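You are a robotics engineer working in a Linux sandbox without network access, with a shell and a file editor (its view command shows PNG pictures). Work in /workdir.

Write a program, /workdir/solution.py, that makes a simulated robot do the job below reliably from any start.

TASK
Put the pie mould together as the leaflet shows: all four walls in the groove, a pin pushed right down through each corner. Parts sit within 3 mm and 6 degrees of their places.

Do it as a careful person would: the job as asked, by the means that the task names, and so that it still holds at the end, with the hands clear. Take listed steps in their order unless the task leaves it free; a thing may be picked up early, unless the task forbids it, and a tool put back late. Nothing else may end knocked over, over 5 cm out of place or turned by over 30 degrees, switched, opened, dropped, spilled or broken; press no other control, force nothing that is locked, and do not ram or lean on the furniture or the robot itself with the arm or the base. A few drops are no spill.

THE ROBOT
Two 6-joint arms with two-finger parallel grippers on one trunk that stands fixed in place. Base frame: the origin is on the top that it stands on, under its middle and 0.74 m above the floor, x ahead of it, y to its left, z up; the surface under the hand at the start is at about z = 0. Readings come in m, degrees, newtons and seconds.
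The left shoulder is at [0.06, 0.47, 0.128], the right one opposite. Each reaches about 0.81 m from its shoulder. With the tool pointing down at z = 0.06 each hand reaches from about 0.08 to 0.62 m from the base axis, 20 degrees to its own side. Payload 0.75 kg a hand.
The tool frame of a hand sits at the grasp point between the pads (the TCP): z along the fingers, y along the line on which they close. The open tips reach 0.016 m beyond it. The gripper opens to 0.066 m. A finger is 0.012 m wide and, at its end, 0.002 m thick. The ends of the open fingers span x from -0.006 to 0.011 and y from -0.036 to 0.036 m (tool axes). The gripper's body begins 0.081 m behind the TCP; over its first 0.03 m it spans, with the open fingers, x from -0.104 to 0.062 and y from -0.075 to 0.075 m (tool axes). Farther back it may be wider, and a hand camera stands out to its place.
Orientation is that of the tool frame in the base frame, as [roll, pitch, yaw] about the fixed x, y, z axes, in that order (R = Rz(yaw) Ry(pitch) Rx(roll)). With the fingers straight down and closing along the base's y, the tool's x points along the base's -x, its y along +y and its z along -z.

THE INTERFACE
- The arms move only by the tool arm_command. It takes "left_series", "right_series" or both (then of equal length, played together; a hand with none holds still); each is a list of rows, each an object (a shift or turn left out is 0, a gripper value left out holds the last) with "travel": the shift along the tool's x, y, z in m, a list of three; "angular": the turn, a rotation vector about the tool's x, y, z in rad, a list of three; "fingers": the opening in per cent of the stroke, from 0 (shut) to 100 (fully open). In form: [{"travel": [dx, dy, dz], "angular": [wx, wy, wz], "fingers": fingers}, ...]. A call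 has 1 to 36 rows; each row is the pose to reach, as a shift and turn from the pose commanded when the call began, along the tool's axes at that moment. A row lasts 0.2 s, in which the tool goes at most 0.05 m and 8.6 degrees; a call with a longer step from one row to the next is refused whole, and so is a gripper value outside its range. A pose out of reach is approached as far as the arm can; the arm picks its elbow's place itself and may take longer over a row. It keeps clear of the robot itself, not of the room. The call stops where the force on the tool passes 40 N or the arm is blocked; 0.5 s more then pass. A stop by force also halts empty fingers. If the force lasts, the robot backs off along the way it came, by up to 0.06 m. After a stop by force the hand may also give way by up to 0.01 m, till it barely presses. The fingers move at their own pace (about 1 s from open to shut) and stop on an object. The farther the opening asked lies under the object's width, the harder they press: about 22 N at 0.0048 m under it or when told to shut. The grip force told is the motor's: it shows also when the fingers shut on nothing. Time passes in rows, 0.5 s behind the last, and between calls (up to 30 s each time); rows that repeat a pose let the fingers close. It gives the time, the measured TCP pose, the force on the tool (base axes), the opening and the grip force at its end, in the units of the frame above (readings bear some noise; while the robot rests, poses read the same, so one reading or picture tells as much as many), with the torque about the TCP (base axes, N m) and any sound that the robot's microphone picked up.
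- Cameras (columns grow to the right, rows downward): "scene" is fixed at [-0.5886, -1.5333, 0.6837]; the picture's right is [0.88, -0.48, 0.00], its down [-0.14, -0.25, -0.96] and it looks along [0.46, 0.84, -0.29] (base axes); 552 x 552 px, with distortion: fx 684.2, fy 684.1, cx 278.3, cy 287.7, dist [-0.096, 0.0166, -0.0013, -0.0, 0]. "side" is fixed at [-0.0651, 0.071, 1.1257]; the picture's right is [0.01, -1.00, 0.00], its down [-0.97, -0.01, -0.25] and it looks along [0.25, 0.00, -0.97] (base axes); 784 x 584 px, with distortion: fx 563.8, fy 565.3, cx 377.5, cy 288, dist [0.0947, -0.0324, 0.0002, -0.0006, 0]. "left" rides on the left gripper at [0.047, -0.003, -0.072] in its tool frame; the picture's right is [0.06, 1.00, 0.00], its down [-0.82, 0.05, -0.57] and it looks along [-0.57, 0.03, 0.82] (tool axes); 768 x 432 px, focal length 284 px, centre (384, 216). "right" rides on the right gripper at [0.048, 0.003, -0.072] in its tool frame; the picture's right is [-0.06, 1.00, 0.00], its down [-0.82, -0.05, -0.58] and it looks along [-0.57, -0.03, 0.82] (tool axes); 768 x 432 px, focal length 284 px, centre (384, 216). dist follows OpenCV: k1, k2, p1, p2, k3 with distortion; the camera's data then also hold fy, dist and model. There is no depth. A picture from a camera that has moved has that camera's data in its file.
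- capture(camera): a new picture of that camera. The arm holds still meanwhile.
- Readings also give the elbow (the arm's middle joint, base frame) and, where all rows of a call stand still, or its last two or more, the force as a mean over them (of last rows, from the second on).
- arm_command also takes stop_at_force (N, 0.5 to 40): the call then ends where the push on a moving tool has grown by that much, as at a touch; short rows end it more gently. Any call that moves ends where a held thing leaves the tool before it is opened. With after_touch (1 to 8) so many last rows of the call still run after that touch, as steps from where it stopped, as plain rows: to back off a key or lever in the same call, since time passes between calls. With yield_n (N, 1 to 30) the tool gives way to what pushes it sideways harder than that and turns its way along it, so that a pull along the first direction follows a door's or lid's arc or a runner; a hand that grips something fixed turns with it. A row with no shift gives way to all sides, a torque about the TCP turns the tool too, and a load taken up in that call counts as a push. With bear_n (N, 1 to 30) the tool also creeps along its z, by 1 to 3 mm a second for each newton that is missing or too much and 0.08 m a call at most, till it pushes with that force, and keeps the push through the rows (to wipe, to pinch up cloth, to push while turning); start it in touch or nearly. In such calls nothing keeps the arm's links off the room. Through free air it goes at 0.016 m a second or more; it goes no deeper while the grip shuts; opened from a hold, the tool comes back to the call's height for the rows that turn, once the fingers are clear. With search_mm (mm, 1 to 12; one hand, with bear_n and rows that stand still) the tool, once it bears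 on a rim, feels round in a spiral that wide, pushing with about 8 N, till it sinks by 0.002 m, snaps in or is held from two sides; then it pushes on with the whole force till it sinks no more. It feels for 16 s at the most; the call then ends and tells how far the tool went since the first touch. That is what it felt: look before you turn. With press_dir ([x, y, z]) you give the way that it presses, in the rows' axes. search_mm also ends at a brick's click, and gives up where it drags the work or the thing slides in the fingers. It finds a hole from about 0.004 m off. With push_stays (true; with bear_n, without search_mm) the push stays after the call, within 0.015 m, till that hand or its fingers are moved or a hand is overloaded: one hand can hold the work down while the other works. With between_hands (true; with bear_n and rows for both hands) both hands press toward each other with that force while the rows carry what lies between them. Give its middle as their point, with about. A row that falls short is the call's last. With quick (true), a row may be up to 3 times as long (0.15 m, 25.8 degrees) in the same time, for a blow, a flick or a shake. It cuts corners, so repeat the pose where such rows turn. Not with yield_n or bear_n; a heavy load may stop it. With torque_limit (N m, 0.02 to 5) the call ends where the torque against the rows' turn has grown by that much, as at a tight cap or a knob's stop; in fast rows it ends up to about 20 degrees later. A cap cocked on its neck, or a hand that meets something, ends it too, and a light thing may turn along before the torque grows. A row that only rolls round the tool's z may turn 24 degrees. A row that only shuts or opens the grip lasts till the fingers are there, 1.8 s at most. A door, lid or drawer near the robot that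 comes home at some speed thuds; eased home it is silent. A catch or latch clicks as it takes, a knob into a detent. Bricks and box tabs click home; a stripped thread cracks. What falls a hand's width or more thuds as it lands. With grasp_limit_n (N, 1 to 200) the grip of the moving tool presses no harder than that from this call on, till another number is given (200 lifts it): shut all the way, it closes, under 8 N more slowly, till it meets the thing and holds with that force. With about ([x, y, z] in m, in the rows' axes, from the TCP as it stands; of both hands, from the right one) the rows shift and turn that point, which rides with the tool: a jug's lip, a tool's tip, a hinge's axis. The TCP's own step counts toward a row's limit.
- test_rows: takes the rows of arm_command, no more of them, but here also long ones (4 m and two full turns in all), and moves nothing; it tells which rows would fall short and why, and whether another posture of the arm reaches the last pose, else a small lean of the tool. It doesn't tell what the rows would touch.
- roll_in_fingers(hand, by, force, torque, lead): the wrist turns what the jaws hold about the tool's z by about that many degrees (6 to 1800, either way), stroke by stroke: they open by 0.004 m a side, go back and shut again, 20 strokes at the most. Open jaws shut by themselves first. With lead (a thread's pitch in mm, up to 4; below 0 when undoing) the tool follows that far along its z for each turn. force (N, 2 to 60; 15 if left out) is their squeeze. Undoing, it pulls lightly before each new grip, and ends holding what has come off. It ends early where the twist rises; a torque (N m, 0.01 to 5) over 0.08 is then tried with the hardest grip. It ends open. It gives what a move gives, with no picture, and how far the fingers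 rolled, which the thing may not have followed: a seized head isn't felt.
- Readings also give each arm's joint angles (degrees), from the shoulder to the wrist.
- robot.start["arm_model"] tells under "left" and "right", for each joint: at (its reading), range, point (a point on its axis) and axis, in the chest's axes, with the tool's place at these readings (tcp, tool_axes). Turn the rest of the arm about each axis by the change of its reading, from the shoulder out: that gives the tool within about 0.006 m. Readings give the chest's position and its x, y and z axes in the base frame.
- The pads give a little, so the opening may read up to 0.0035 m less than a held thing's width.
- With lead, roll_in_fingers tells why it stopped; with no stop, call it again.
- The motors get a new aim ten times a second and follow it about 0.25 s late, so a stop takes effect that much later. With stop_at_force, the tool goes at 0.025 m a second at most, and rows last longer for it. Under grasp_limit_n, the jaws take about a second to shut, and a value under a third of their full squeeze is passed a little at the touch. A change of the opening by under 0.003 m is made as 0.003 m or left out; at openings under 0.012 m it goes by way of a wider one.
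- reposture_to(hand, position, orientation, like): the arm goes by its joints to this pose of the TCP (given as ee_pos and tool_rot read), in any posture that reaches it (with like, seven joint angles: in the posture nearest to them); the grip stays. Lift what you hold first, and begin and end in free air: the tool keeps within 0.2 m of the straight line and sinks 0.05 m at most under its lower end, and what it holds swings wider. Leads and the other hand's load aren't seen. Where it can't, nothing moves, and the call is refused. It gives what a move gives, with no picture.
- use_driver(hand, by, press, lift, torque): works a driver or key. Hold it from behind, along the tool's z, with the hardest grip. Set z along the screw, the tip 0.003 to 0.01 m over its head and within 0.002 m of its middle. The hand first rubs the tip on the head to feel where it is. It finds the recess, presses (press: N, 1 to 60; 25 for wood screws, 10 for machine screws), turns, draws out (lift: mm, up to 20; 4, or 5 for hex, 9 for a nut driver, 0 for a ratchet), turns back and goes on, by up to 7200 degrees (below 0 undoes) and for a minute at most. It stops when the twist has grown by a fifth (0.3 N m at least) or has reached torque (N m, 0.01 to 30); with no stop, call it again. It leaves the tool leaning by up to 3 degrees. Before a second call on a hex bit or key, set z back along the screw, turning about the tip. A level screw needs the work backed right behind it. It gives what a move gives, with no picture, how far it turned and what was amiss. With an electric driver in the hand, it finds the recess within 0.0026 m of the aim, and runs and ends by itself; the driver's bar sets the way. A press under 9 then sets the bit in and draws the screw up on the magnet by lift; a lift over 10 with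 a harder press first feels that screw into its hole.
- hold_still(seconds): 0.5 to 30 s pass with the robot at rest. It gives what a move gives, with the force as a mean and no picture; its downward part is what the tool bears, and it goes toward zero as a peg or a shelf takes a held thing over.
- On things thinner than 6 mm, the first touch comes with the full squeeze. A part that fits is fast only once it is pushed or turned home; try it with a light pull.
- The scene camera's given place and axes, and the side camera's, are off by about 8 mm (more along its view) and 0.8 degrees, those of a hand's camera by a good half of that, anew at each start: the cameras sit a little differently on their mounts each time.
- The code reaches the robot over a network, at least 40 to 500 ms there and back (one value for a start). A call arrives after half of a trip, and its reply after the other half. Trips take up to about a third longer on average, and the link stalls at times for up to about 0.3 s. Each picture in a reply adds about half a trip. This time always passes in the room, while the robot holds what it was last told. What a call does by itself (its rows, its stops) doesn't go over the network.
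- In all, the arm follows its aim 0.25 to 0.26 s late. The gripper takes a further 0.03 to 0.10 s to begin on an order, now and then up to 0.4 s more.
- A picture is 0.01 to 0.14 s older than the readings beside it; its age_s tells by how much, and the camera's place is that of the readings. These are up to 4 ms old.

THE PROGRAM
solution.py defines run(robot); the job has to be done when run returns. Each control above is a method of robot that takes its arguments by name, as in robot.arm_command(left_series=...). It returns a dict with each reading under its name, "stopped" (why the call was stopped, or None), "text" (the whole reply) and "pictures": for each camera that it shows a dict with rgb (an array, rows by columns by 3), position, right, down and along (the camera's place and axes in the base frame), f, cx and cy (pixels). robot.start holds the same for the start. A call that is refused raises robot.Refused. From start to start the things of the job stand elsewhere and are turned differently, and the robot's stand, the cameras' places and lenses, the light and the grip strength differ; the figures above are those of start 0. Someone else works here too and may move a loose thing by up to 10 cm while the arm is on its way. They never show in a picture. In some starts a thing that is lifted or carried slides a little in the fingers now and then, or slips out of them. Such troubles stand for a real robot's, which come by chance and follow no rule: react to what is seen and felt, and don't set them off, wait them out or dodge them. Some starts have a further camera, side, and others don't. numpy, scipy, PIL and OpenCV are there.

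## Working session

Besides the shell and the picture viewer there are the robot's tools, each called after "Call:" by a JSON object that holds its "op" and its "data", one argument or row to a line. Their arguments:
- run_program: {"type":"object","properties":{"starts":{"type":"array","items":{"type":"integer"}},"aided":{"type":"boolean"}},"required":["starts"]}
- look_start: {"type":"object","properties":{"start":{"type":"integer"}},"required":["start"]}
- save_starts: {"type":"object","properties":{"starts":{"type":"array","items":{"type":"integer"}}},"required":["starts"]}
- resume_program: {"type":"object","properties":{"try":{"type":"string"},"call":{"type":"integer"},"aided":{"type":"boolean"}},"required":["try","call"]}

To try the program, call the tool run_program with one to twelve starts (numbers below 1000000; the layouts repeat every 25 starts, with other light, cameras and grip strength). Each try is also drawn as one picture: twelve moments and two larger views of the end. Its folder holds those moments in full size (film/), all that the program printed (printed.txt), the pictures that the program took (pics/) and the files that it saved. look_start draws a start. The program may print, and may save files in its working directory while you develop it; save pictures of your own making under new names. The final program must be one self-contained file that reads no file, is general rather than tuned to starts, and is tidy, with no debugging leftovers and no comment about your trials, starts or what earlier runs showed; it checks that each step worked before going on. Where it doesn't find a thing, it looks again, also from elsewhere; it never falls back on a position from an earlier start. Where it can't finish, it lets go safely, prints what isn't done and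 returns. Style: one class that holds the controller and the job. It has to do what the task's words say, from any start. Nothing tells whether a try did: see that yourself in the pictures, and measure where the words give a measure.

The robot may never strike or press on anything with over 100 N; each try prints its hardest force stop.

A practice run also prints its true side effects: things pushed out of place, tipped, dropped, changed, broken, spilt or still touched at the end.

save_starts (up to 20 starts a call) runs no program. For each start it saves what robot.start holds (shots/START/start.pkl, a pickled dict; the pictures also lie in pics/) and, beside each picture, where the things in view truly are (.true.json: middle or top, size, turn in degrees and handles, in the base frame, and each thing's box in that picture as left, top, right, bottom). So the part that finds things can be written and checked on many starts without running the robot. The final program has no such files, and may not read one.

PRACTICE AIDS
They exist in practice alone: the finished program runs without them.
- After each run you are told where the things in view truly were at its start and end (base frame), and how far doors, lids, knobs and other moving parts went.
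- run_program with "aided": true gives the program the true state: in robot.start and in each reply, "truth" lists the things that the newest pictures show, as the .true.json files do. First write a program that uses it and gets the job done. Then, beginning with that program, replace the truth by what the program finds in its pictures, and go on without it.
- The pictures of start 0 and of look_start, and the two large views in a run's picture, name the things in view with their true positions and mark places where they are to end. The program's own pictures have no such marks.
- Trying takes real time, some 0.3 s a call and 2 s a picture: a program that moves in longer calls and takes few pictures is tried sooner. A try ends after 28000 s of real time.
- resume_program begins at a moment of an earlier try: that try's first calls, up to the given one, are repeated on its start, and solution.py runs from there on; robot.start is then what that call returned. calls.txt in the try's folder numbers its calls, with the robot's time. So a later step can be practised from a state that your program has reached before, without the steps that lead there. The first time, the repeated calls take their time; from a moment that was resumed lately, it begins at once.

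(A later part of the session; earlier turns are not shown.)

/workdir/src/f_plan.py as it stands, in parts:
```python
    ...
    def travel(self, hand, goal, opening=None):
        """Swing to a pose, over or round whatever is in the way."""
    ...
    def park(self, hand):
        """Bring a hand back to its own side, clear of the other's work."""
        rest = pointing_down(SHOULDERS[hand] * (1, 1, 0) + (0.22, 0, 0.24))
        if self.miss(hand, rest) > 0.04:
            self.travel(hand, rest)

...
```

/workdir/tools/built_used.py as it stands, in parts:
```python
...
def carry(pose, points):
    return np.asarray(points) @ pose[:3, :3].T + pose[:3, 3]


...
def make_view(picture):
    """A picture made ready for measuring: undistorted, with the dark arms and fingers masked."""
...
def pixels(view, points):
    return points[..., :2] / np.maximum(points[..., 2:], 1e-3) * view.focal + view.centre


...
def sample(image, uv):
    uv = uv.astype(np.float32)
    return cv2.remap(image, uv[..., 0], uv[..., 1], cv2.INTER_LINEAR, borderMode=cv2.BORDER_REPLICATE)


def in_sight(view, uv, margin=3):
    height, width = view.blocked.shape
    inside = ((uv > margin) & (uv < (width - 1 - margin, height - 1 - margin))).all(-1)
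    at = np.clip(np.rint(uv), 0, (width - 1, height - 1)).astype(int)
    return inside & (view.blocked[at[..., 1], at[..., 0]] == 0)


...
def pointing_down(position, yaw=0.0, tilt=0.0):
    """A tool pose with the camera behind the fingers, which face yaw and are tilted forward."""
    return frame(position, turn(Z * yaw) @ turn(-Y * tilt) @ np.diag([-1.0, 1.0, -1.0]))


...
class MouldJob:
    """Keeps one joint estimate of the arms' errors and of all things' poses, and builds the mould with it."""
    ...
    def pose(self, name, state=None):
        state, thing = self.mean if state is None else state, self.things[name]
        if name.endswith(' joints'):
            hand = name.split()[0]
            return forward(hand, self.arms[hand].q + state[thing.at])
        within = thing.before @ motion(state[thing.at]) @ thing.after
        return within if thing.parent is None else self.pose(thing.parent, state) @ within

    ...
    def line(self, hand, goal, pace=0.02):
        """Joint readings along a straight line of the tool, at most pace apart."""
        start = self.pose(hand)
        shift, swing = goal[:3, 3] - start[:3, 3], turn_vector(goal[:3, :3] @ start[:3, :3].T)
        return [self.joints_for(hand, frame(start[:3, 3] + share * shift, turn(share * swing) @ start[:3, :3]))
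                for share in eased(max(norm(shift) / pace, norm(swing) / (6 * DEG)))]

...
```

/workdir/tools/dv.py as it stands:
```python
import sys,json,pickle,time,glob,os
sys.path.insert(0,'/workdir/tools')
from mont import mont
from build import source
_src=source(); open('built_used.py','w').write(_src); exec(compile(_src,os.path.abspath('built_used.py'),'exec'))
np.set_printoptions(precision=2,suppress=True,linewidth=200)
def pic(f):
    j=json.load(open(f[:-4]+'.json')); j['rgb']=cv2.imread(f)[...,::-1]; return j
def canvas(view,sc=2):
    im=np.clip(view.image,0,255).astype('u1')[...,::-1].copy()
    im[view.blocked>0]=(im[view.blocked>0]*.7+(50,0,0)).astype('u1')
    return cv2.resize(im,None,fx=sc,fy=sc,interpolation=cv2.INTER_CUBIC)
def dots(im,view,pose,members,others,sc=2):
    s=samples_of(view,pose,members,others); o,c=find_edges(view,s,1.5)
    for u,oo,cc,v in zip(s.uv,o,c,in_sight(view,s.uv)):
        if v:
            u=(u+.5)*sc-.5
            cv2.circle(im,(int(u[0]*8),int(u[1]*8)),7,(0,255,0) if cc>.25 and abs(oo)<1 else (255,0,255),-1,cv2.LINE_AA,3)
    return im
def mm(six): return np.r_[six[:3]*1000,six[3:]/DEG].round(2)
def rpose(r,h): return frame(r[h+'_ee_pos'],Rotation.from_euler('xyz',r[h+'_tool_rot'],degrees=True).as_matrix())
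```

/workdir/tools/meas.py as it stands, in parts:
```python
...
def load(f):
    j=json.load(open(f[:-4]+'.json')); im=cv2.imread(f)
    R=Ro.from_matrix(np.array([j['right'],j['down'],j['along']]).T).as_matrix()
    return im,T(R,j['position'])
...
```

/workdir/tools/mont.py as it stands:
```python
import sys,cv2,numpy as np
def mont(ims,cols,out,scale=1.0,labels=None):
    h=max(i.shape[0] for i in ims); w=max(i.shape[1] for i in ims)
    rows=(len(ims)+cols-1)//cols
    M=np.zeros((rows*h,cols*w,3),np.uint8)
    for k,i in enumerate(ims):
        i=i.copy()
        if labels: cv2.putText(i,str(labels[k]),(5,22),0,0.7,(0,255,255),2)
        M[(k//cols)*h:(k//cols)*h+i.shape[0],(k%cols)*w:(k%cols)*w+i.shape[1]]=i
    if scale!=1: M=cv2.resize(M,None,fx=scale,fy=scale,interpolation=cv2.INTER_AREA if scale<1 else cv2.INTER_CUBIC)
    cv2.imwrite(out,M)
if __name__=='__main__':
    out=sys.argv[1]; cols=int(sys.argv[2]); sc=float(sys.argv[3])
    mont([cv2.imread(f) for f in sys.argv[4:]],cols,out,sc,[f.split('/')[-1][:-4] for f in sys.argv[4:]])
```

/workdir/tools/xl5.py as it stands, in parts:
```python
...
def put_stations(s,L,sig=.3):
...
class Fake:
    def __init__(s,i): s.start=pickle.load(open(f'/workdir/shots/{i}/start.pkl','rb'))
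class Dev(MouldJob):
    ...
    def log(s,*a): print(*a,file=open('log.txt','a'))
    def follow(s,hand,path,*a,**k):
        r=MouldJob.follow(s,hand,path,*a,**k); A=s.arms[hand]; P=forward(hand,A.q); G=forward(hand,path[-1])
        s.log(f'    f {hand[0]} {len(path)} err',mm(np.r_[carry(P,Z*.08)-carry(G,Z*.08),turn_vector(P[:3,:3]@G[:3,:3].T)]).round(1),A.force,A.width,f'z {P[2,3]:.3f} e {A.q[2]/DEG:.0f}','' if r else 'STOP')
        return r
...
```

```bash
cd /workdir/runs/018_start0; python ../../tools/mont.py /workdir/view/m.png 2 0.55 o034.jpg o044.jpg o050.jpg o060.jpg
```

```text
(no output)
```

View /workdir/view/m.png

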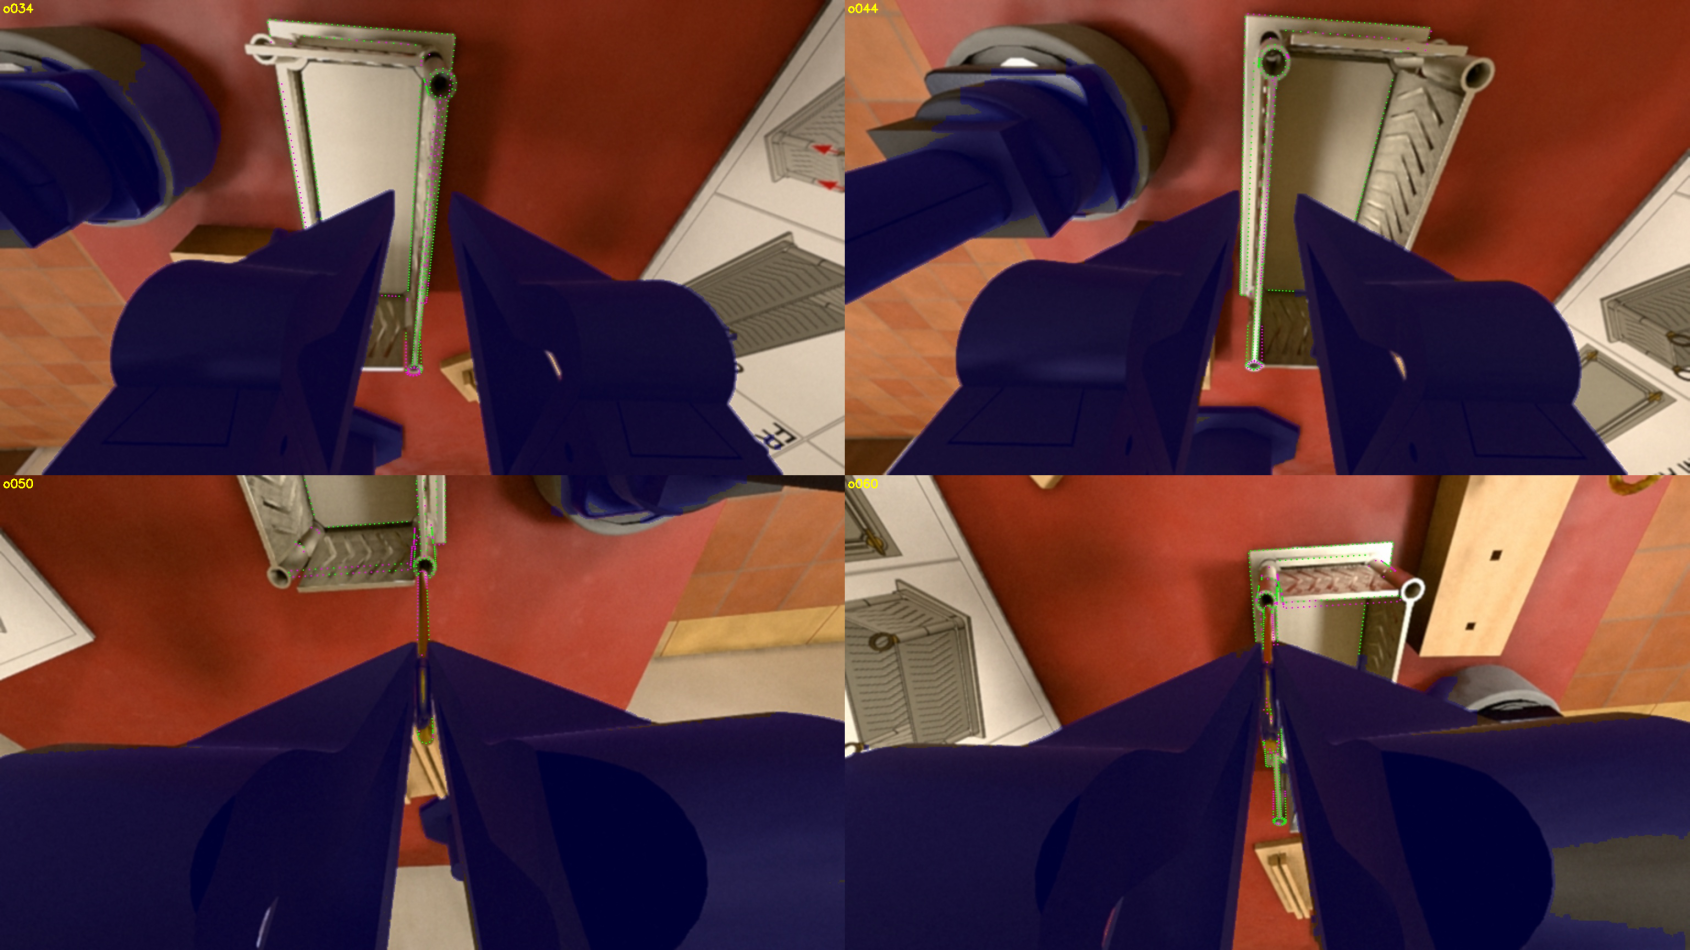

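```bash
cd /workdir
cat > solution.py <<'E'
import sys; sys.path.insert(0,'/workdir/tools')
from xl5 import *
def run(robot):
    s=Dev(robot); out=[]
    def snap(c,tag):
        r=robot.capture(camera=c); out.append((c,tag,r['pictures'][c],r.get('truth'),s.arms[c].q if c in HANDS else None))
    for h in HANDS:
        s.follow(h,s.line(h,pointing_down(SHOULDERS[h]*(1,1,0)+(.22,0,.36))))
        snap(h,'park')
    if 'side' in robot.start['pictures']: snap('side','side')
    for h,k in (('left',1),('right',-1)):
        for i,(x,y,z,yaw) in enumerate(((.24,.28,.33,-25),(.15,.33,.34,-80),(.17,.17,.32,-75))):
            s.travel(h,pointing_down((x,k*y,z),k*yaw*DEG)); snap(h,i)
        s.park(h)
    pickle.dump(out,open('survey.pkl','wb'))
E
```

```text
(no output)
```

Call:
{"op": "run_program", "data": {
  "starts": [34,36,38,40,42,43,45,47,48,28,31,35],
  "aided": true
}}

```text
start 34: the program ran to its end; ended at 43 s after 19 calls; force stops 0; side effects: none; picture: runs/019_start34/film.png
truly, at the start (base frame, m): mould base middle [0.129, -0.018, 0.007], turned -97.0 degrees; short mould wall middle [0.222, -0.275, 0.052], turned -99.0 degrees; long mould wall middle [0.111, 0.23, 0.052], turned -56.0 degrees; short mould wall middle [0.281, -0.285, 0.052], turned -99.0 degrees; long mould wall middle [0.161, 0.263, 0.052], turned -56.0 degrees; corner pin middle [0.089, -0.19, 0.058], turned -112.0 degrees; corner pin middle [0.07, -0.231, 0.058], turned -112.0 degrees; corner pin middle [0.053, -0.272, 0.058], turned -112.0 degrees; corner pin middle [0.035, -0.317, 0.058], turned -112.0 degrees; leaflet middle [0.475, -0.05, 0.133], turned -102.0 degrees; narrow rack middle [0.252, -0.28, 0.015], turned -99.0 degrees; wide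 rack middle [0.136, 0.247, 0.015], turned -56.0 degrees; pin block middle [0.062, -0.253, 0.018], turned -112.0 degrees
truly, at the end (base frame, m): mould base middle [0.129, -0.018, 0.007], turned -97.0 degrees; short mould wall middle [0.222, -0.275, 0.052], turned -99.0 degrees; long mould wall middle [0.111, 0.23, 0.052], turned -56.0 degrees; short mould wall middle [0.281, -0.285, 0.052], turned -99.0 degrees; long mould wall middle [0.161, 0.263, 0.052], turned -56.0 degrees; corner pin middle [0.089, -0.19, 0.058], turned -112.0 degrees; corner pin middle [0.07, -0.231, 0.058], turned -112.0 degrees; corner pin middle [0.053, -0.272, 0.058], turned -112.0 degrees; corner pin middle [0.035, -0.317, 0.058], turned -112.0 degrees; narrow rack middle [0.252, -0.28, 0.015], turned -99.0 degrees; wide rack middle [0.136, 0.247, 0.015], turned -56.0 degrees; pin block middle [0.062, -0.253, 0.018], turned -112.0 degrees

start 36: the program ran to its end; ended at 40 s after 19 calls; force stops 0; side effects: none; picture: runs/019_start36/film.png
truly, at the start (base frame, m): mould base middle [0.154, 0.055, 0.007], turned -74.0 degrees; short mould wall middle [0.246, -0.178, 0.052], turned -100.0 degrees; long mould wall middle [0.201, 0.399, 0.052], turned -114.0 degrees; short mould wall middle [0.305, -0.188, 0.052], turned -100.0 degrees; long mould wall middle [0.256, 0.374, 0.052], turned -114.0 degrees; corner pin middle [0.091, -0.152, 0.058], turned -113.0 degrees; corner pin middle [0.071, -0.192, 0.058], turned -113.0 degrees; corner pin middle [0.053, -0.234, 0.058], turned -113.0 degrees; corner pin middle [0.034, -0.278, 0.058], turned -113.0 degrees; narrow rack middle [0.275, -0.183, 0.015], turned -100.0 degrees; leaflet middle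 [0.459, 0.169, 0.133], turned -92.0 degrees; wide rack middle [0.228, 0.386, 0.015], turned -114.0 degrees; pin block middle [0.063, -0.215, 0.018], turned -113.0 degrees
truly, at the end (base frame, m): mould base middle [0.154, 0.055, 0.007], turned -74.0 degrees; short mould wall middle [0.246, -0.178, 0.052], turned -100.0 degrees; long mould wall middle [0.201, 0.399, 0.052], turned -114.0 degrees; short mould wall middle [0.305, -0.188, 0.052], turned -100.0 degrees; long mould wall middle [0.256, 0.374, 0.052], turned -114.0 degrees; corner pin middle [0.091, -0.152, 0.058], turned -113.0 degrees; corner pin middle [0.071, -0.192, 0.058], turned -113.0 degrees; corner pin middle [0.053, -0.234, 0.058], turned -113.0 degrees; corner pin middle [0.034, -0.278, 0.058], turned -113.0 degrees; wide rack middle [0.228, 0.386, 0.015], turned -114.0 degrees; narrow rack middle [0.275, -0.183, 0.015], turned -100.0 degrees; leaflet middle [0.459, 0.169, 0.133], turned -92.0 degrees; pin block middle [0.063, -0.215, 0.018], turned -113.0 degrees

start 38: the program ran to its end; ended at 43 s after 19 calls; force stops 0; side effects: none; picture: runs/019_start38/film.png
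truly, at the start (base frame, m): mould base middle [0.189, 0.079, 0.007], turned -85.0 degrees; short mould wall middle [0.177, -0.143, 0.052], turned -90.0 degrees; long mould wall middle [0.224, 0.4, 0.052], turned -116.0 degrees; short mould wall middle [0.237, -0.143, 0.052], turned -90.0 degrees; long mould wall middle [0.278, 0.374, 0.052], turned -116.0 degrees; corner pin middle [0.037, -0.113, 0.058], turned -79.0 degrees; corner pin middle [0.042, -0.158, 0.058], turned -79.0 degrees; corner pin middle [0.051, -0.202, 0.058], turned -79.0 degrees; corner pin middle [0.059, -0.249, 0.058], turned -79.0 degrees; leaflet middle [0.391, 0.011, 0.133], turned -89.0 degrees; narrow rack middle [0.207, -0.143, 0.015], turned -90.0 degrees; wide rack middle [0.251, 0.387, 0.015], turned -116.0 degrees; pin block middle [0.048, -0.181, 0.018], turned -79.0 degrees
truly, at the end (base frame, m): mould base middle [0.189, 0.079, 0.007], turned -85.0 degrees; short mould wall middle [0.177, -0.143, 0.052], turned -90.0 degrees; long mould wall middle [0.224, 0.4, 0.052], turned -116.0 degrees; short mould wall middle [0.237, -0.143, 0.052], turned -90.0 degrees; long mould wall middle [0.278, 0.374, 0.052], turned -116.0 degrees; corner pin middle [0.037, -0.113, 0.058], turned -79.0 degrees; corner pin middle [0.042, -0.158, 0.058], turned -79.0 degrees; corner pin middle [0.051, -0.202, 0.058], turned -79.0 degrees; corner pin middle [0.059, -0.249, 0.058], turned -79.0 degrees; wide rack middle [0.251, 0.387, 0.015], turned -116.0 degrees; narrow rack middle [0.207, -0.143, 0.015], turned -90.0 degrees; pin block middle [0.048, -0.181, 0.018], turned -79.0 degrees

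start 40: the program ran to its end; ended at 38 s after 19 calls; force stops 0; side effects: none; picture: runs/019_start40/film.png
truly, at the start (base frame, m): mould base middle [0.151, 0.003, 0.007], turned -100.0 degrees; short mould wall middle [0.153, -0.262, 0.052], turned -60.0 degrees; long mould wall middle [0.085, 0.24, 0.052], turned -65.0 degrees; short mould wall middle [0.204, -0.232, 0.052], turned -60.0 degrees; long mould wall middle [0.139, 0.265, 0.052], turned -65.0 degrees; corner pin middle [0.005, -0.178, 0.058], turned -78.0 degrees; corner pin middle [0.012, -0.223, 0.058], turned -78.0 degrees; corner pin middle [0.021, -0.267, 0.058], turned -78.0 degrees; corner pin middle [0.031, -0.314, 0.058], turned -78.0 degrees; leaflet middle [0.368, -0.029, 0.133], turned -89.0 degrees; narrow rack middle [0.179, -0.247, 0.015], turned -60.0 degrees; wide rack middle [0.112, 0.253, 0.015], turned -65.0 degrees; pin block middle [0.018, -0.246, 0.018], turned -78.0 degrees
truly, at the end (base frame, m): mould base middle [0.151, 0.003, 0.007], turned -100.0 degrees; short mould wall middle [0.153, -0.262, 0.052], turned -60.0 degrees; long mould wall middle [0.085, 0.24, 0.052], turned -65.0 degrees; short mould wall middle [0.204, -0.232, 0.052], turned -60.0 degrees; long mould wall middle [0.139, 0.265, 0.052], turned -65.0 degrees; corner pin middle [0.005, -0.178, 0.058], turned -78.0 degrees; corner pin middle [0.012, -0.223, 0.058], turned -78.0 degrees; corner pin middle [0.021, -0.267, 0.058], turned -78.0 degrees; corner pin middle [0.031, -0.314, 0.058], turned -78.0 degrees; narrow rack middle [0.179, -0.247, 0.015], turned -60.0 degrees; wide rack middle [0.112, 0.253, 0.015], turned -65.0 degrees; pin block middle [0.018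, -0.246, 0.018], turned -78.0 degrees

start 42: the program ran to its end; ended at 35 s after 19 calls; force stops 0; side effects: none; picture: runs/019_start42/film.png
truly, at the start (base frame, m): mould base middle [0.075, 0.132, 0.007], turned 12.0 degrees; short mould wall middle [0.085, 0.306, 0.052], turned 122.0 degrees; long mould wall middle [0.259, -0.109, 0.052], turned 107.0 degrees; short mould wall middle [0.034, 0.275, 0.052], turned 122.0 degrees; long mould wall middle [0.202, -0.127, 0.052], turned 107.0 degrees; corner pin middle [0.235, 0.258, 0.058], turned 75.0 degrees; corner pin middle [0.249, 0.3, 0.058], turned 75.0 degrees; corner pin middle [0.261, 0.344, 0.058], turned 75.0 degrees; corner pin middle [0.273, 0.39, 0.058], turned 75.0 degrees; pin block middle [0.254, 0.324, 0.018], turned 75.0 degrees; narrow rack middle [0.06, 0.291, 0.015], turned 122.0 degrees; wide rack middle [0.23, -0.118, 0.015], turned 107.0 degrees
truly, at the end (base frame, m): mould base middle [0.075, 0.132, 0.007], turned 12.0 degrees; short mould wall middle [0.085, 0.306, 0.052], turned 122.0 degrees; long mould wall middle [0.259, -0.109, 0.052], turned 107.0 degrees; short mould wall middle [0.034, 0.275, 0.052], turned 122.0 degrees; long mould wall middle [0.202, -0.127, 0.052], turned 107.0 degrees; corner pin middle [0.235, 0.258, 0.058], turned 75.0 degrees; corner pin middle [0.249, 0.3, 0.058], turned 75.0 degrees; corner pin middle [0.261, 0.344, 0.058], turned 75.0 degrees; corner pin middle [0.273, 0.39, 0.058], turned 75.0 degrees; pin block middle [0.254, 0.324, 0.018], turned 75.0 degrees; narrow rack middle [0.06, 0.291, 0.015], turned 122.0 degrees; wide rack middle [0.23, -0.118, 0.015], turned 107.0 degrees

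start 43: the program ran to its end; ended at 37 s after 19 calls; force stops 0; side effects: none; picture: runs/019_start43/film.png
truly, at the start (base frame, m): mould base middle [0.114, 0.137, 0.007], turned -11.0 degrees; short mould wall middle [0.093, 0.29, 0.052], turned 95.0 degrees; long mould wall middle [0.115, -0.26, 0.052], turned 63.0 degrees; short mould wall middle [0.033, 0.285, 0.052], turned 95.0 degrees; long mould wall middle [0.061, -0.232, 0.052], turned 63.0 degrees; corner pin middle [0.187, 0.284, 0.058], turned 58.0 degrees; corner pin middle [0.213, 0.321, 0.058], turned 58.0 degrees; corner pin middle [0.236, 0.36, 0.058], turned 58.0 degrees; corner pin middle [0.261, 0.401, 0.058], turned 58.0 degrees; pin block middle [0.224, 0.342, 0.018], turned 58.0 degrees; narrow rack middle [0.063, 0.287, 0.015], turned 95.0 degrees; wide rack middle [0.088, -0.246, 0.015], turned 63.0 degrees
truly, at the end (base frame, m): mould base middle [0.114, 0.137, 0.007], turned -11.0 degrees; short mould wall middle [0.093, 0.29, 0.052], turned 95.0 degrees; long mould wall middle [0.115, -0.26, 0.052], turned 63.0 degrees; short mould wall middle [0.033, 0.285, 0.052], turned 95.0 degrees; long mould wall middle [0.061, -0.232, 0.052], turned 63.0 degrees; corner pin middle [0.187, 0.284, 0.058], turned 58.0 degrees; corner pin middle [0.213, 0.321, 0.058], turned 58.0 degrees; corner pin middle [0.236, 0.36, 0.058], turned 58.0 degrees; corner pin middle [0.261, 0.401, 0.058], turned 58.0 degrees; pin block middle [0.224, 0.342, 0.018], turned 58.0 degrees; narrow rack middle [0.063, 0.287, 0.015], turned 95.0 degrees; wide rack middle [0.088, -0.246, 0.015], turned 63.0 degrees

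start 45: the program ran to its end; ended at 42 s after 19 calls; force stops 0; side effects: none; picture: runs/019_start45/film.png
truly, at the start (base frame, m): mould base middle [0.268, 0.069, 0.007], turned -106.0 degrees; short mould wall middle [0.227, -0.17, 0.052], turned -76.0 degrees; long mould wall middle [0.034, 0.254, 0.052], turned -101.0 degrees; short mould wall middle [0.285, -0.156, 0.052], turned -76.0 degrees; long mould wall middle [0.093, 0.242, 0.052], turned -101.0 degrees; corner pin middle [0.07, -0.138, 0.058], turned -77.0 degrees; corner pin middle [0.077, -0.182, 0.058], turned -77.0 degrees; corner pin middle [0.088, -0.226, 0.058], turned -77.0 degrees; corner pin middle [0.099, -0.272, 0.058], turned -77.0 degrees; leaflet middle [0.489, 0.149, 0.133], turned -92.0 degrees; narrow rack middle [0.256, -0.163, 0.015], turned -76.0 degrees; pin block middle [0.084, -0.205, 0.018], turned -77.0 degrees; wide rack middle [0.064, 0.248, 0.015], turned -101.0 degrees
truly, at the end (base frame, m): mould base middle [0.268, 0.069, 0.007], turned -106.0 degrees; short mould wall middle [0.227, -0.17, 0.052], turned -76.0 degrees; long mould wall middle [0.034, 0.254, 0.052], turned -101.0 degrees; short mould wall middle [0.285, -0.156, 0.052], turned -76.0 degrees; long mould wall middle [0.093, 0.242, 0.052], turned -101.0 degrees; corner pin middle [0.07, -0.138, 0.058], turned -77.0 degrees; corner pin middle [0.077, -0.182, 0.058], turned -77.0 degrees; corner pin middle [0.088, -0.226, 0.058], turned -77.0 degrees; corner pin middle [0.099, -0.272, 0.058], turned -77.0 degrees; narrow rack middle [0.256, -0.163, 0.015], turned -76.0 degrees; wide rack middle [0.064, 0.248, 0.015], turned -101.0 degrees; pin block middle [0.084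, -0.205, 0.018], turned -77.0 degrees; leaflet middle [0.489, 0.149, 0.133], turned -92.0 degrees

start 47: the program ran to its end; ended at 35 s after 19 calls; force stops 0; side effects: none; picture: runs/019_start47/film.png
truly, at the start (base frame, m): mould base middle [0.19, 0.116, 0.007], turned -4.0 degrees; short mould wall middle [0.189, -0.179, 0.052], turned -98.0 degrees; long mould wall middle [0.186, 0.377, 0.052], turned -109.0 degrees; short mould wall middle [0.249, -0.188, 0.052], turned -98.0 degrees; long mould wall middle [0.243, 0.357, 0.052], turned -109.0 degrees; corner pin middle [0.1, -0.13, 0.058], turned -118.0 degrees; corner pin middle [0.077, -0.169, 0.058], turned -118.0 degrees; corner pin middle [0.055, -0.208, 0.058], turned -118.0 degrees; corner pin middle [0.033, -0.25, 0.058], turned -118.0 degrees; wide rack middle [0.214, 0.367, 0.015], turned -109.0 degrees; narrow rack middle [0.219, -0.184, 0.015], turned -98.0 degrees
truly, at the end (base frame, m): mould base middle [0.19, 0.116, 0.007], turned -4.0 degrees; short mould wall middle [0.189, -0.179, 0.052], turned -98.0 degrees; long mould wall middle [0.186, 0.377, 0.052], turned -109.0 degrees; short mould wall middle [0.249, -0.188, 0.052], turned -98.0 degrees; long mould wall middle [0.243, 0.357, 0.052], turned -109.0 degrees; corner pin middle [0.1, -0.13, 0.058], turned -118.0 degrees; corner pin middle [0.077, -0.169, 0.058], turned -118.0 degrees; corner pin middle [0.055, -0.208, 0.058], turned -118.0 degrees; corner pin middle [0.033, -0.25, 0.058], turned -118.0 degrees; wide rack middle [0.214, 0.367, 0.015], turned -109.0 degrees; narrow rack middle [0.219, -0.184, 0.015], turned -98.0 degrees; pin block middle [0.067, -0.19, 0.018], turned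 -118.0 degrees

start 48: the program ran to its end; ended at 48 s after 19 calls; force stops 0; side effects: none; picture: runs/019_start48/film.png
truly, at the start (base frame, m): mould base middle [0.179, 0.019, 0.007], turned 91.0 degrees; short mould wall middle [0.175, -0.151, 0.052], turned -94.0 degrees; long mould wall middle [0.155, 0.311, 0.052], turned -107.0 degrees; short mould wall middle [0.235, -0.155, 0.052], turned -94.0 degrees; long mould wall middle [0.213, 0.294, 0.052], turned -107.0 degrees; corner pin middle [0.091, -0.154, 0.058], turned -112.0 degrees; corner pin middle [0.072, -0.195, 0.058], turned -112.0 degrees; corner pin middle [0.055, -0.237, 0.058], turned -112.0 degrees; corner pin middle [0.037, -0.281, 0.058], turned -112.0 degrees; leaflet middle [0.451, 0.011, 0.133], turned -71.0 degrees; narrow rack middle [0.205, -0.153, 0.015], turned -94.0 degrees; wide rack middle [0.184, 0.303, 0.015], turned -107.0 degrees; pin block middle [0.064, -0.218, 0.018], turned -112.0 degrees
truly, at the end (base frame, m): mould base middle [0.179, 0.019, 0.007], turned 91.0 degrees; short mould wall middle [0.175, -0.151, 0.052], turned -94.0 degrees; long mould wall middle [0.155, 0.311, 0.052], turned -107.0 degrees; short mould wall middle [0.235, -0.155, 0.052], turned -94.0 degrees; long mould wall middle [0.213, 0.294, 0.052], turned -107.0 degrees; corner pin middle [0.091, -0.154, 0.058], turned -112.0 degrees; corner pin middle [0.072, -0.195, 0.058], turned -112.0 degrees; corner pin middle [0.055, -0.237, 0.058], turned -112.0 degrees; corner pin middle [0.037, -0.281, 0.058], turned -112.0 degrees; wide rack middle [0.184, 0.303, 0.015], turned -107.0 degrees; pin block middle [0.064, -0.218, 0.018], turned -112.0 degrees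; narrow rack middle [0.205, -0.153, 0.015], turned -94.0 degrees

start 28: the program ran to its end; ended at 46 s after 19 calls; force stops 0; side effects: none; picture: runs/019_start28/film.png
truly, at the start (base frame, m): mould base middle [0.195, 0.041, 0.007], turned -21.0 degrees; short mould wall middle [0.148, 0.237, 0.052], turned 73.0 degrees; long mould wall middle [0.067, -0.19, 0.052], turned 103.0 degrees; short mould wall middle [0.091, 0.255, 0.052], turned 73.0 degrees; long mould wall middle [0.009, -0.203, 0.052], turned 103.0 degrees; corner pin middle [0.263, 0.25, 0.058], turned 79.0 degrees; corner pin middle [0.274, 0.294, 0.058], turned 79.0 degrees; corner pin middle [0.283, 0.338, 0.058], turned 79.0 degrees; corner pin middle [0.292, 0.385, 0.058], turned 79.0 degrees; pin block middle [0.278, 0.318, 0.018], turned 79.0 degrees; narrow rack middle [0.12, 0.246, 0.015], turned 73.0 degrees; wide rack middle [0.038, -0.196, 0.015], turned 103.0 degrees
truly, at the end (base frame, m): mould base middle [0.195, 0.041, 0.007], turned -21.0 degrees; short mould wall middle [0.148, 0.237, 0.052], turned 73.0 degrees; long mould wall middle [0.067, -0.19, 0.052], turned 103.0 degrees; short mould wall middle [0.091, 0.255, 0.052], turned 73.0 degrees; long mould wall middle [0.009, -0.203, 0.052], turned 103.0 degrees; corner pin middle [0.263, 0.25, 0.058], turned 79.0 degrees; corner pin middle [0.274, 0.294, 0.058], turned 79.0 degrees; corner pin middle [0.283, 0.338, 0.058], turned 79.0 degrees; corner pin middle [0.292, 0.385, 0.058], turned 79.0 degrees; pin block middle [0.278, 0.318, 0.018], turned 79.0 degrees; narrow rack middle [0.12, 0.246, 0.015], turned 73.0 degrees; wide rack middle [0.038, -0.196, 0.015], turned 103.0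 degrees

start 31: the program ran to its end; ended at 40 s after 19 calls; force stops 0; side effects: none; picture: runs/019_start31/film.png
truly, at the start (base frame, m): mould base middle [0.22, -0.022, 0.007], turned -34.0 degrees; short mould wall middle [0.085, 0.186, 0.052], turned 111.0 degrees; long mould wall middle [0.119, -0.235, 0.052], turned 123.0 degrees; short mould wall middle [0.029, 0.164, 0.052], turned 111.0 degrees; long mould wall middle [0.069, -0.268, 0.052], turned 123.0 degrees; corner pin middle [0.223, 0.236, 0.058], turned 82.0 degrees; corner pin middle [0.232, 0.28, 0.058], turned 82.0 degrees; corner pin middle [0.238, 0.325, 0.058], turned 82.0 degrees; corner pin middle [0.244, 0.372, 0.058], turned 82.0 degrees; pin block middle [0.234, 0.304, 0.018], turned 82.0 degrees; wide rack middle [0.094, -0.251, 0.015], turned 123.0 degrees; narrow rack middle [0.057, 0.175, 0.015], turned 111.0 degrees
truly, at the end (base frame, m): mould base middle [0.22, -0.022, 0.007], turned -34.0 degrees; short mould wall middle [0.085, 0.186, 0.052], turned 111.0 degrees; long mould wall middle [0.119, -0.235, 0.052], turned 123.0 degrees; short mould wall middle [0.029, 0.164, 0.052], turned 111.0 degrees; long mould wall middle [0.069, -0.268, 0.052], turned 123.0 degrees; corner pin middle [0.223, 0.236, 0.058], turned 82.0 degrees; corner pin middle [0.232, 0.28, 0.058], turned 82.0 degrees; corner pin middle [0.238, 0.325, 0.058], turned 82.0 degrees; corner pin middle [0.244, 0.372, 0.058], turned 82.0 degrees; pin block middle [0.234, 0.304, 0.018], turned 82.0 degrees; wide rack middle [0.094, -0.251, 0.015], turned 123.0 degrees; narrow rack middle [0.057, 0.175, 0.015], turned 111.0 degrees

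start 35: the program ran to its end; ended at 39 s after 19 calls; force stops 0; side effects: none; picture: runs/019_start35/film.png
truly, at the start (base frame, m): mould base middle [0.209, 0.012, 0.007], turned -86.0 degrees; short mould wall middle [0.167, -0.207, 0.052], turned -115.0 degrees; long mould wall middle [0.003, 0.22, 0.052], turned -111.0 degrees; short mould wall middle [0.221, -0.232, 0.052], turned -115.0 degrees; long mould wall middle [0.059, 0.198, 0.052], turned -111.0 degrees; corner pin middle [0.049, -0.097, 0.058], turned -84.0 degrees; corner pin middle [0.052, -0.142, 0.058], turned -84.0 degrees; corner pin middle [0.056, -0.187, 0.058], turned -84.0 degrees; corner pin middle [0.062, -0.235, 0.058], turned -84.0 degrees; leaflet middle [0.443, -0.001, 0.133], turned -107.0 degrees; narrow rack middle [0.194, -0.219, 0.015], turned -115.0 degrees; pin block middle [0.056, -0.166, 0.018], turned -84.0 degrees; wide rack middle [0.031, 0.209, 0.015], turned -111.0 degrees
truly, at the end (base frame, m): mould base middle [0.209, 0.012, 0.007], turned -86.0 degrees; short mould wall middle [0.167, -0.207, 0.052], turned -115.0 degrees; long mould wall middle [0.003, 0.22, 0.052], turned -111.0 degrees; short mould wall middle [0.221, -0.232, 0.052], turned -115.0 degrees; long mould wall middle [0.059, 0.198, 0.052], turned -111.0 degrees; corner pin middle [0.049, -0.097, 0.058], turned -84.0 degrees; corner pin middle [0.052, -0.142, 0.058], turned -84.0 degrees; corner pin middle [0.056, -0.187, 0.058], turned -84.0 degrees; corner pin middle [0.062, -0.235, 0.058], turned -84.0 degrees; narrow rack middle [0.194, -0.219, 0.015], turned -115.0 degrees; wide rack middle [0.031, 0.209, 0.015], turned -111.0 degrees; pin block middle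 [0.056, -0.166, 0.018], turned -84.0 degrees
```

```bash
cd /workdir/runs/019_start48; ls pics | head -30; python ../../tools/mont.py /workdir/view/m.png 3 0.62 $(ls pics/*.png | grep -v 000_)
```

```text
000_left.json
000_left.png
000_right.json
000_right.png
000_scene.json
000_scene.png
000_side.json
000_side.png
002_left.json
002_left.png
005_right.json
005_right.png
006_side.json
006_side.png
009_left.json
009_left.png
011_left.json
011_left.png
014_left.json
014_left.png
018_right.json
018_right.png
021_right.json
021_right.png
023_right.json
023_right.png
```

View /workdir/view/m.png

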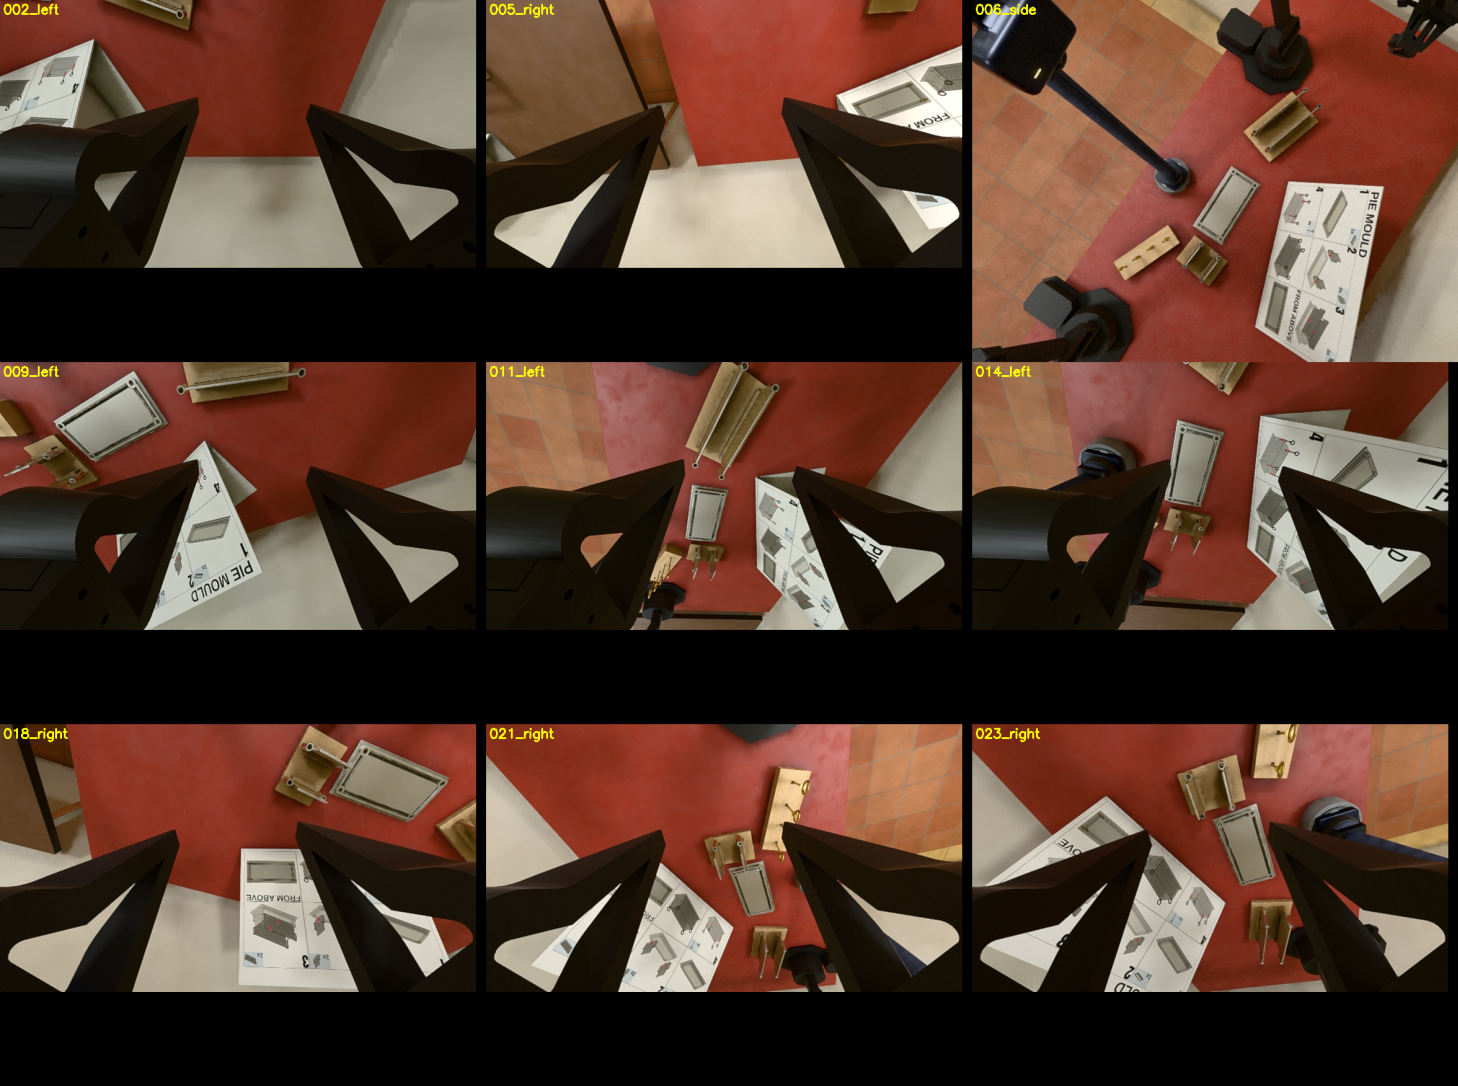

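```bash
cd /workdir/tools; cat > t11.py <<'E'
from xl5 import *
import collections
S=collections.defaultdict(list)
for i in range(40):
    p=pickle.load(open(f'/workdir/shots/{i}/start.pkl','rb'))['pictures']['side']; v=make_view(p); s=MouldJob(Fake(i)); put_stations(s,i%25)
    lg=np.log(cv2.blur(v.image,(3,3))+8); F=np.dstack([lg[...,1]-lg[...,0],lg[...,2]-lg[...,1],lg[...,1]])
    def at(name,pts):
        uv=pixels(v,carry(inv(v.pose)@s.pose(name),np.array(pts)*MM)); ok=in_sight(v,uv)
        if ok.sum()>3: return np.median(sample(F,uv[ok][None])[0],0)
    for k,n,pts in (('base','base',[(x,y,14) for x in(-50,0,50) for y in (-10,0,10)]),('block','pin block',[(x,y,36) for x in(-50,0,50) for y in (-12,0,12)]),('rack','wide rack',[(x,y,12) for x in(-50,0,50) for y in (-40,0,40)]),('narrow','narrow rack',[(x,y,12) for x in(-20,0,20) for y in (-40,0,40)]),('table','base',[(x,y,0) for x in(-50,0,50) for y in (-85,85)]),('leaf','leaflet',[(x,y,0) for x in(-150,-75,0,75,150) for y in (-85,0,85)])):
        if n in s.things:
            r=at(n,pts)
            if r is not None: S[k].append(r)
for k,v in S.items(): print(k,*np.percentile(v,[0,10,50,90,100],axis=0).T)
E
python t11.py
```

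```text
base [-0.17 -0.14 -0.08 -0.03  0.07] [-0.28 -0.25 -0.17 -0.07  0.24] [3.75 4.85 5.02 5.34 5.49]
block [-0.27 -0.25 -0.21 -0.17 -0.13] [-0.47 -0.39 -0.34 -0.29 -0.25] [4.82 5.03 5.23 5.31 5.41]
rack [-0.39 -0.34 -0.28 -0.23 -0.17] [-1.33 -0.93 -0.59 -0.42 -0.34] [3.87 4.08 4.48 4.76 4.84]
narrow [-0.41 -0.35 -0.27 -0.21 -0.17] [-1.08 -0.71 -0.55 -0.36 -0.32] [4.13 4.37 4.6  4.83 4.98]
table [-1.06 -0.95 -0.88 -0.72 -0.67] [-0.54 -0.5  -0.27 -0.15 -0.1 ] [3.89 3.97 4.15 4.36 4.52]
leaf [-0.13 -0.1  -0.07 -0.03  0.  ] [-0.16 -0.15 -0.12 -0.08 -0.06] [4.97 5.06 5.27 5.34 5.44]
```

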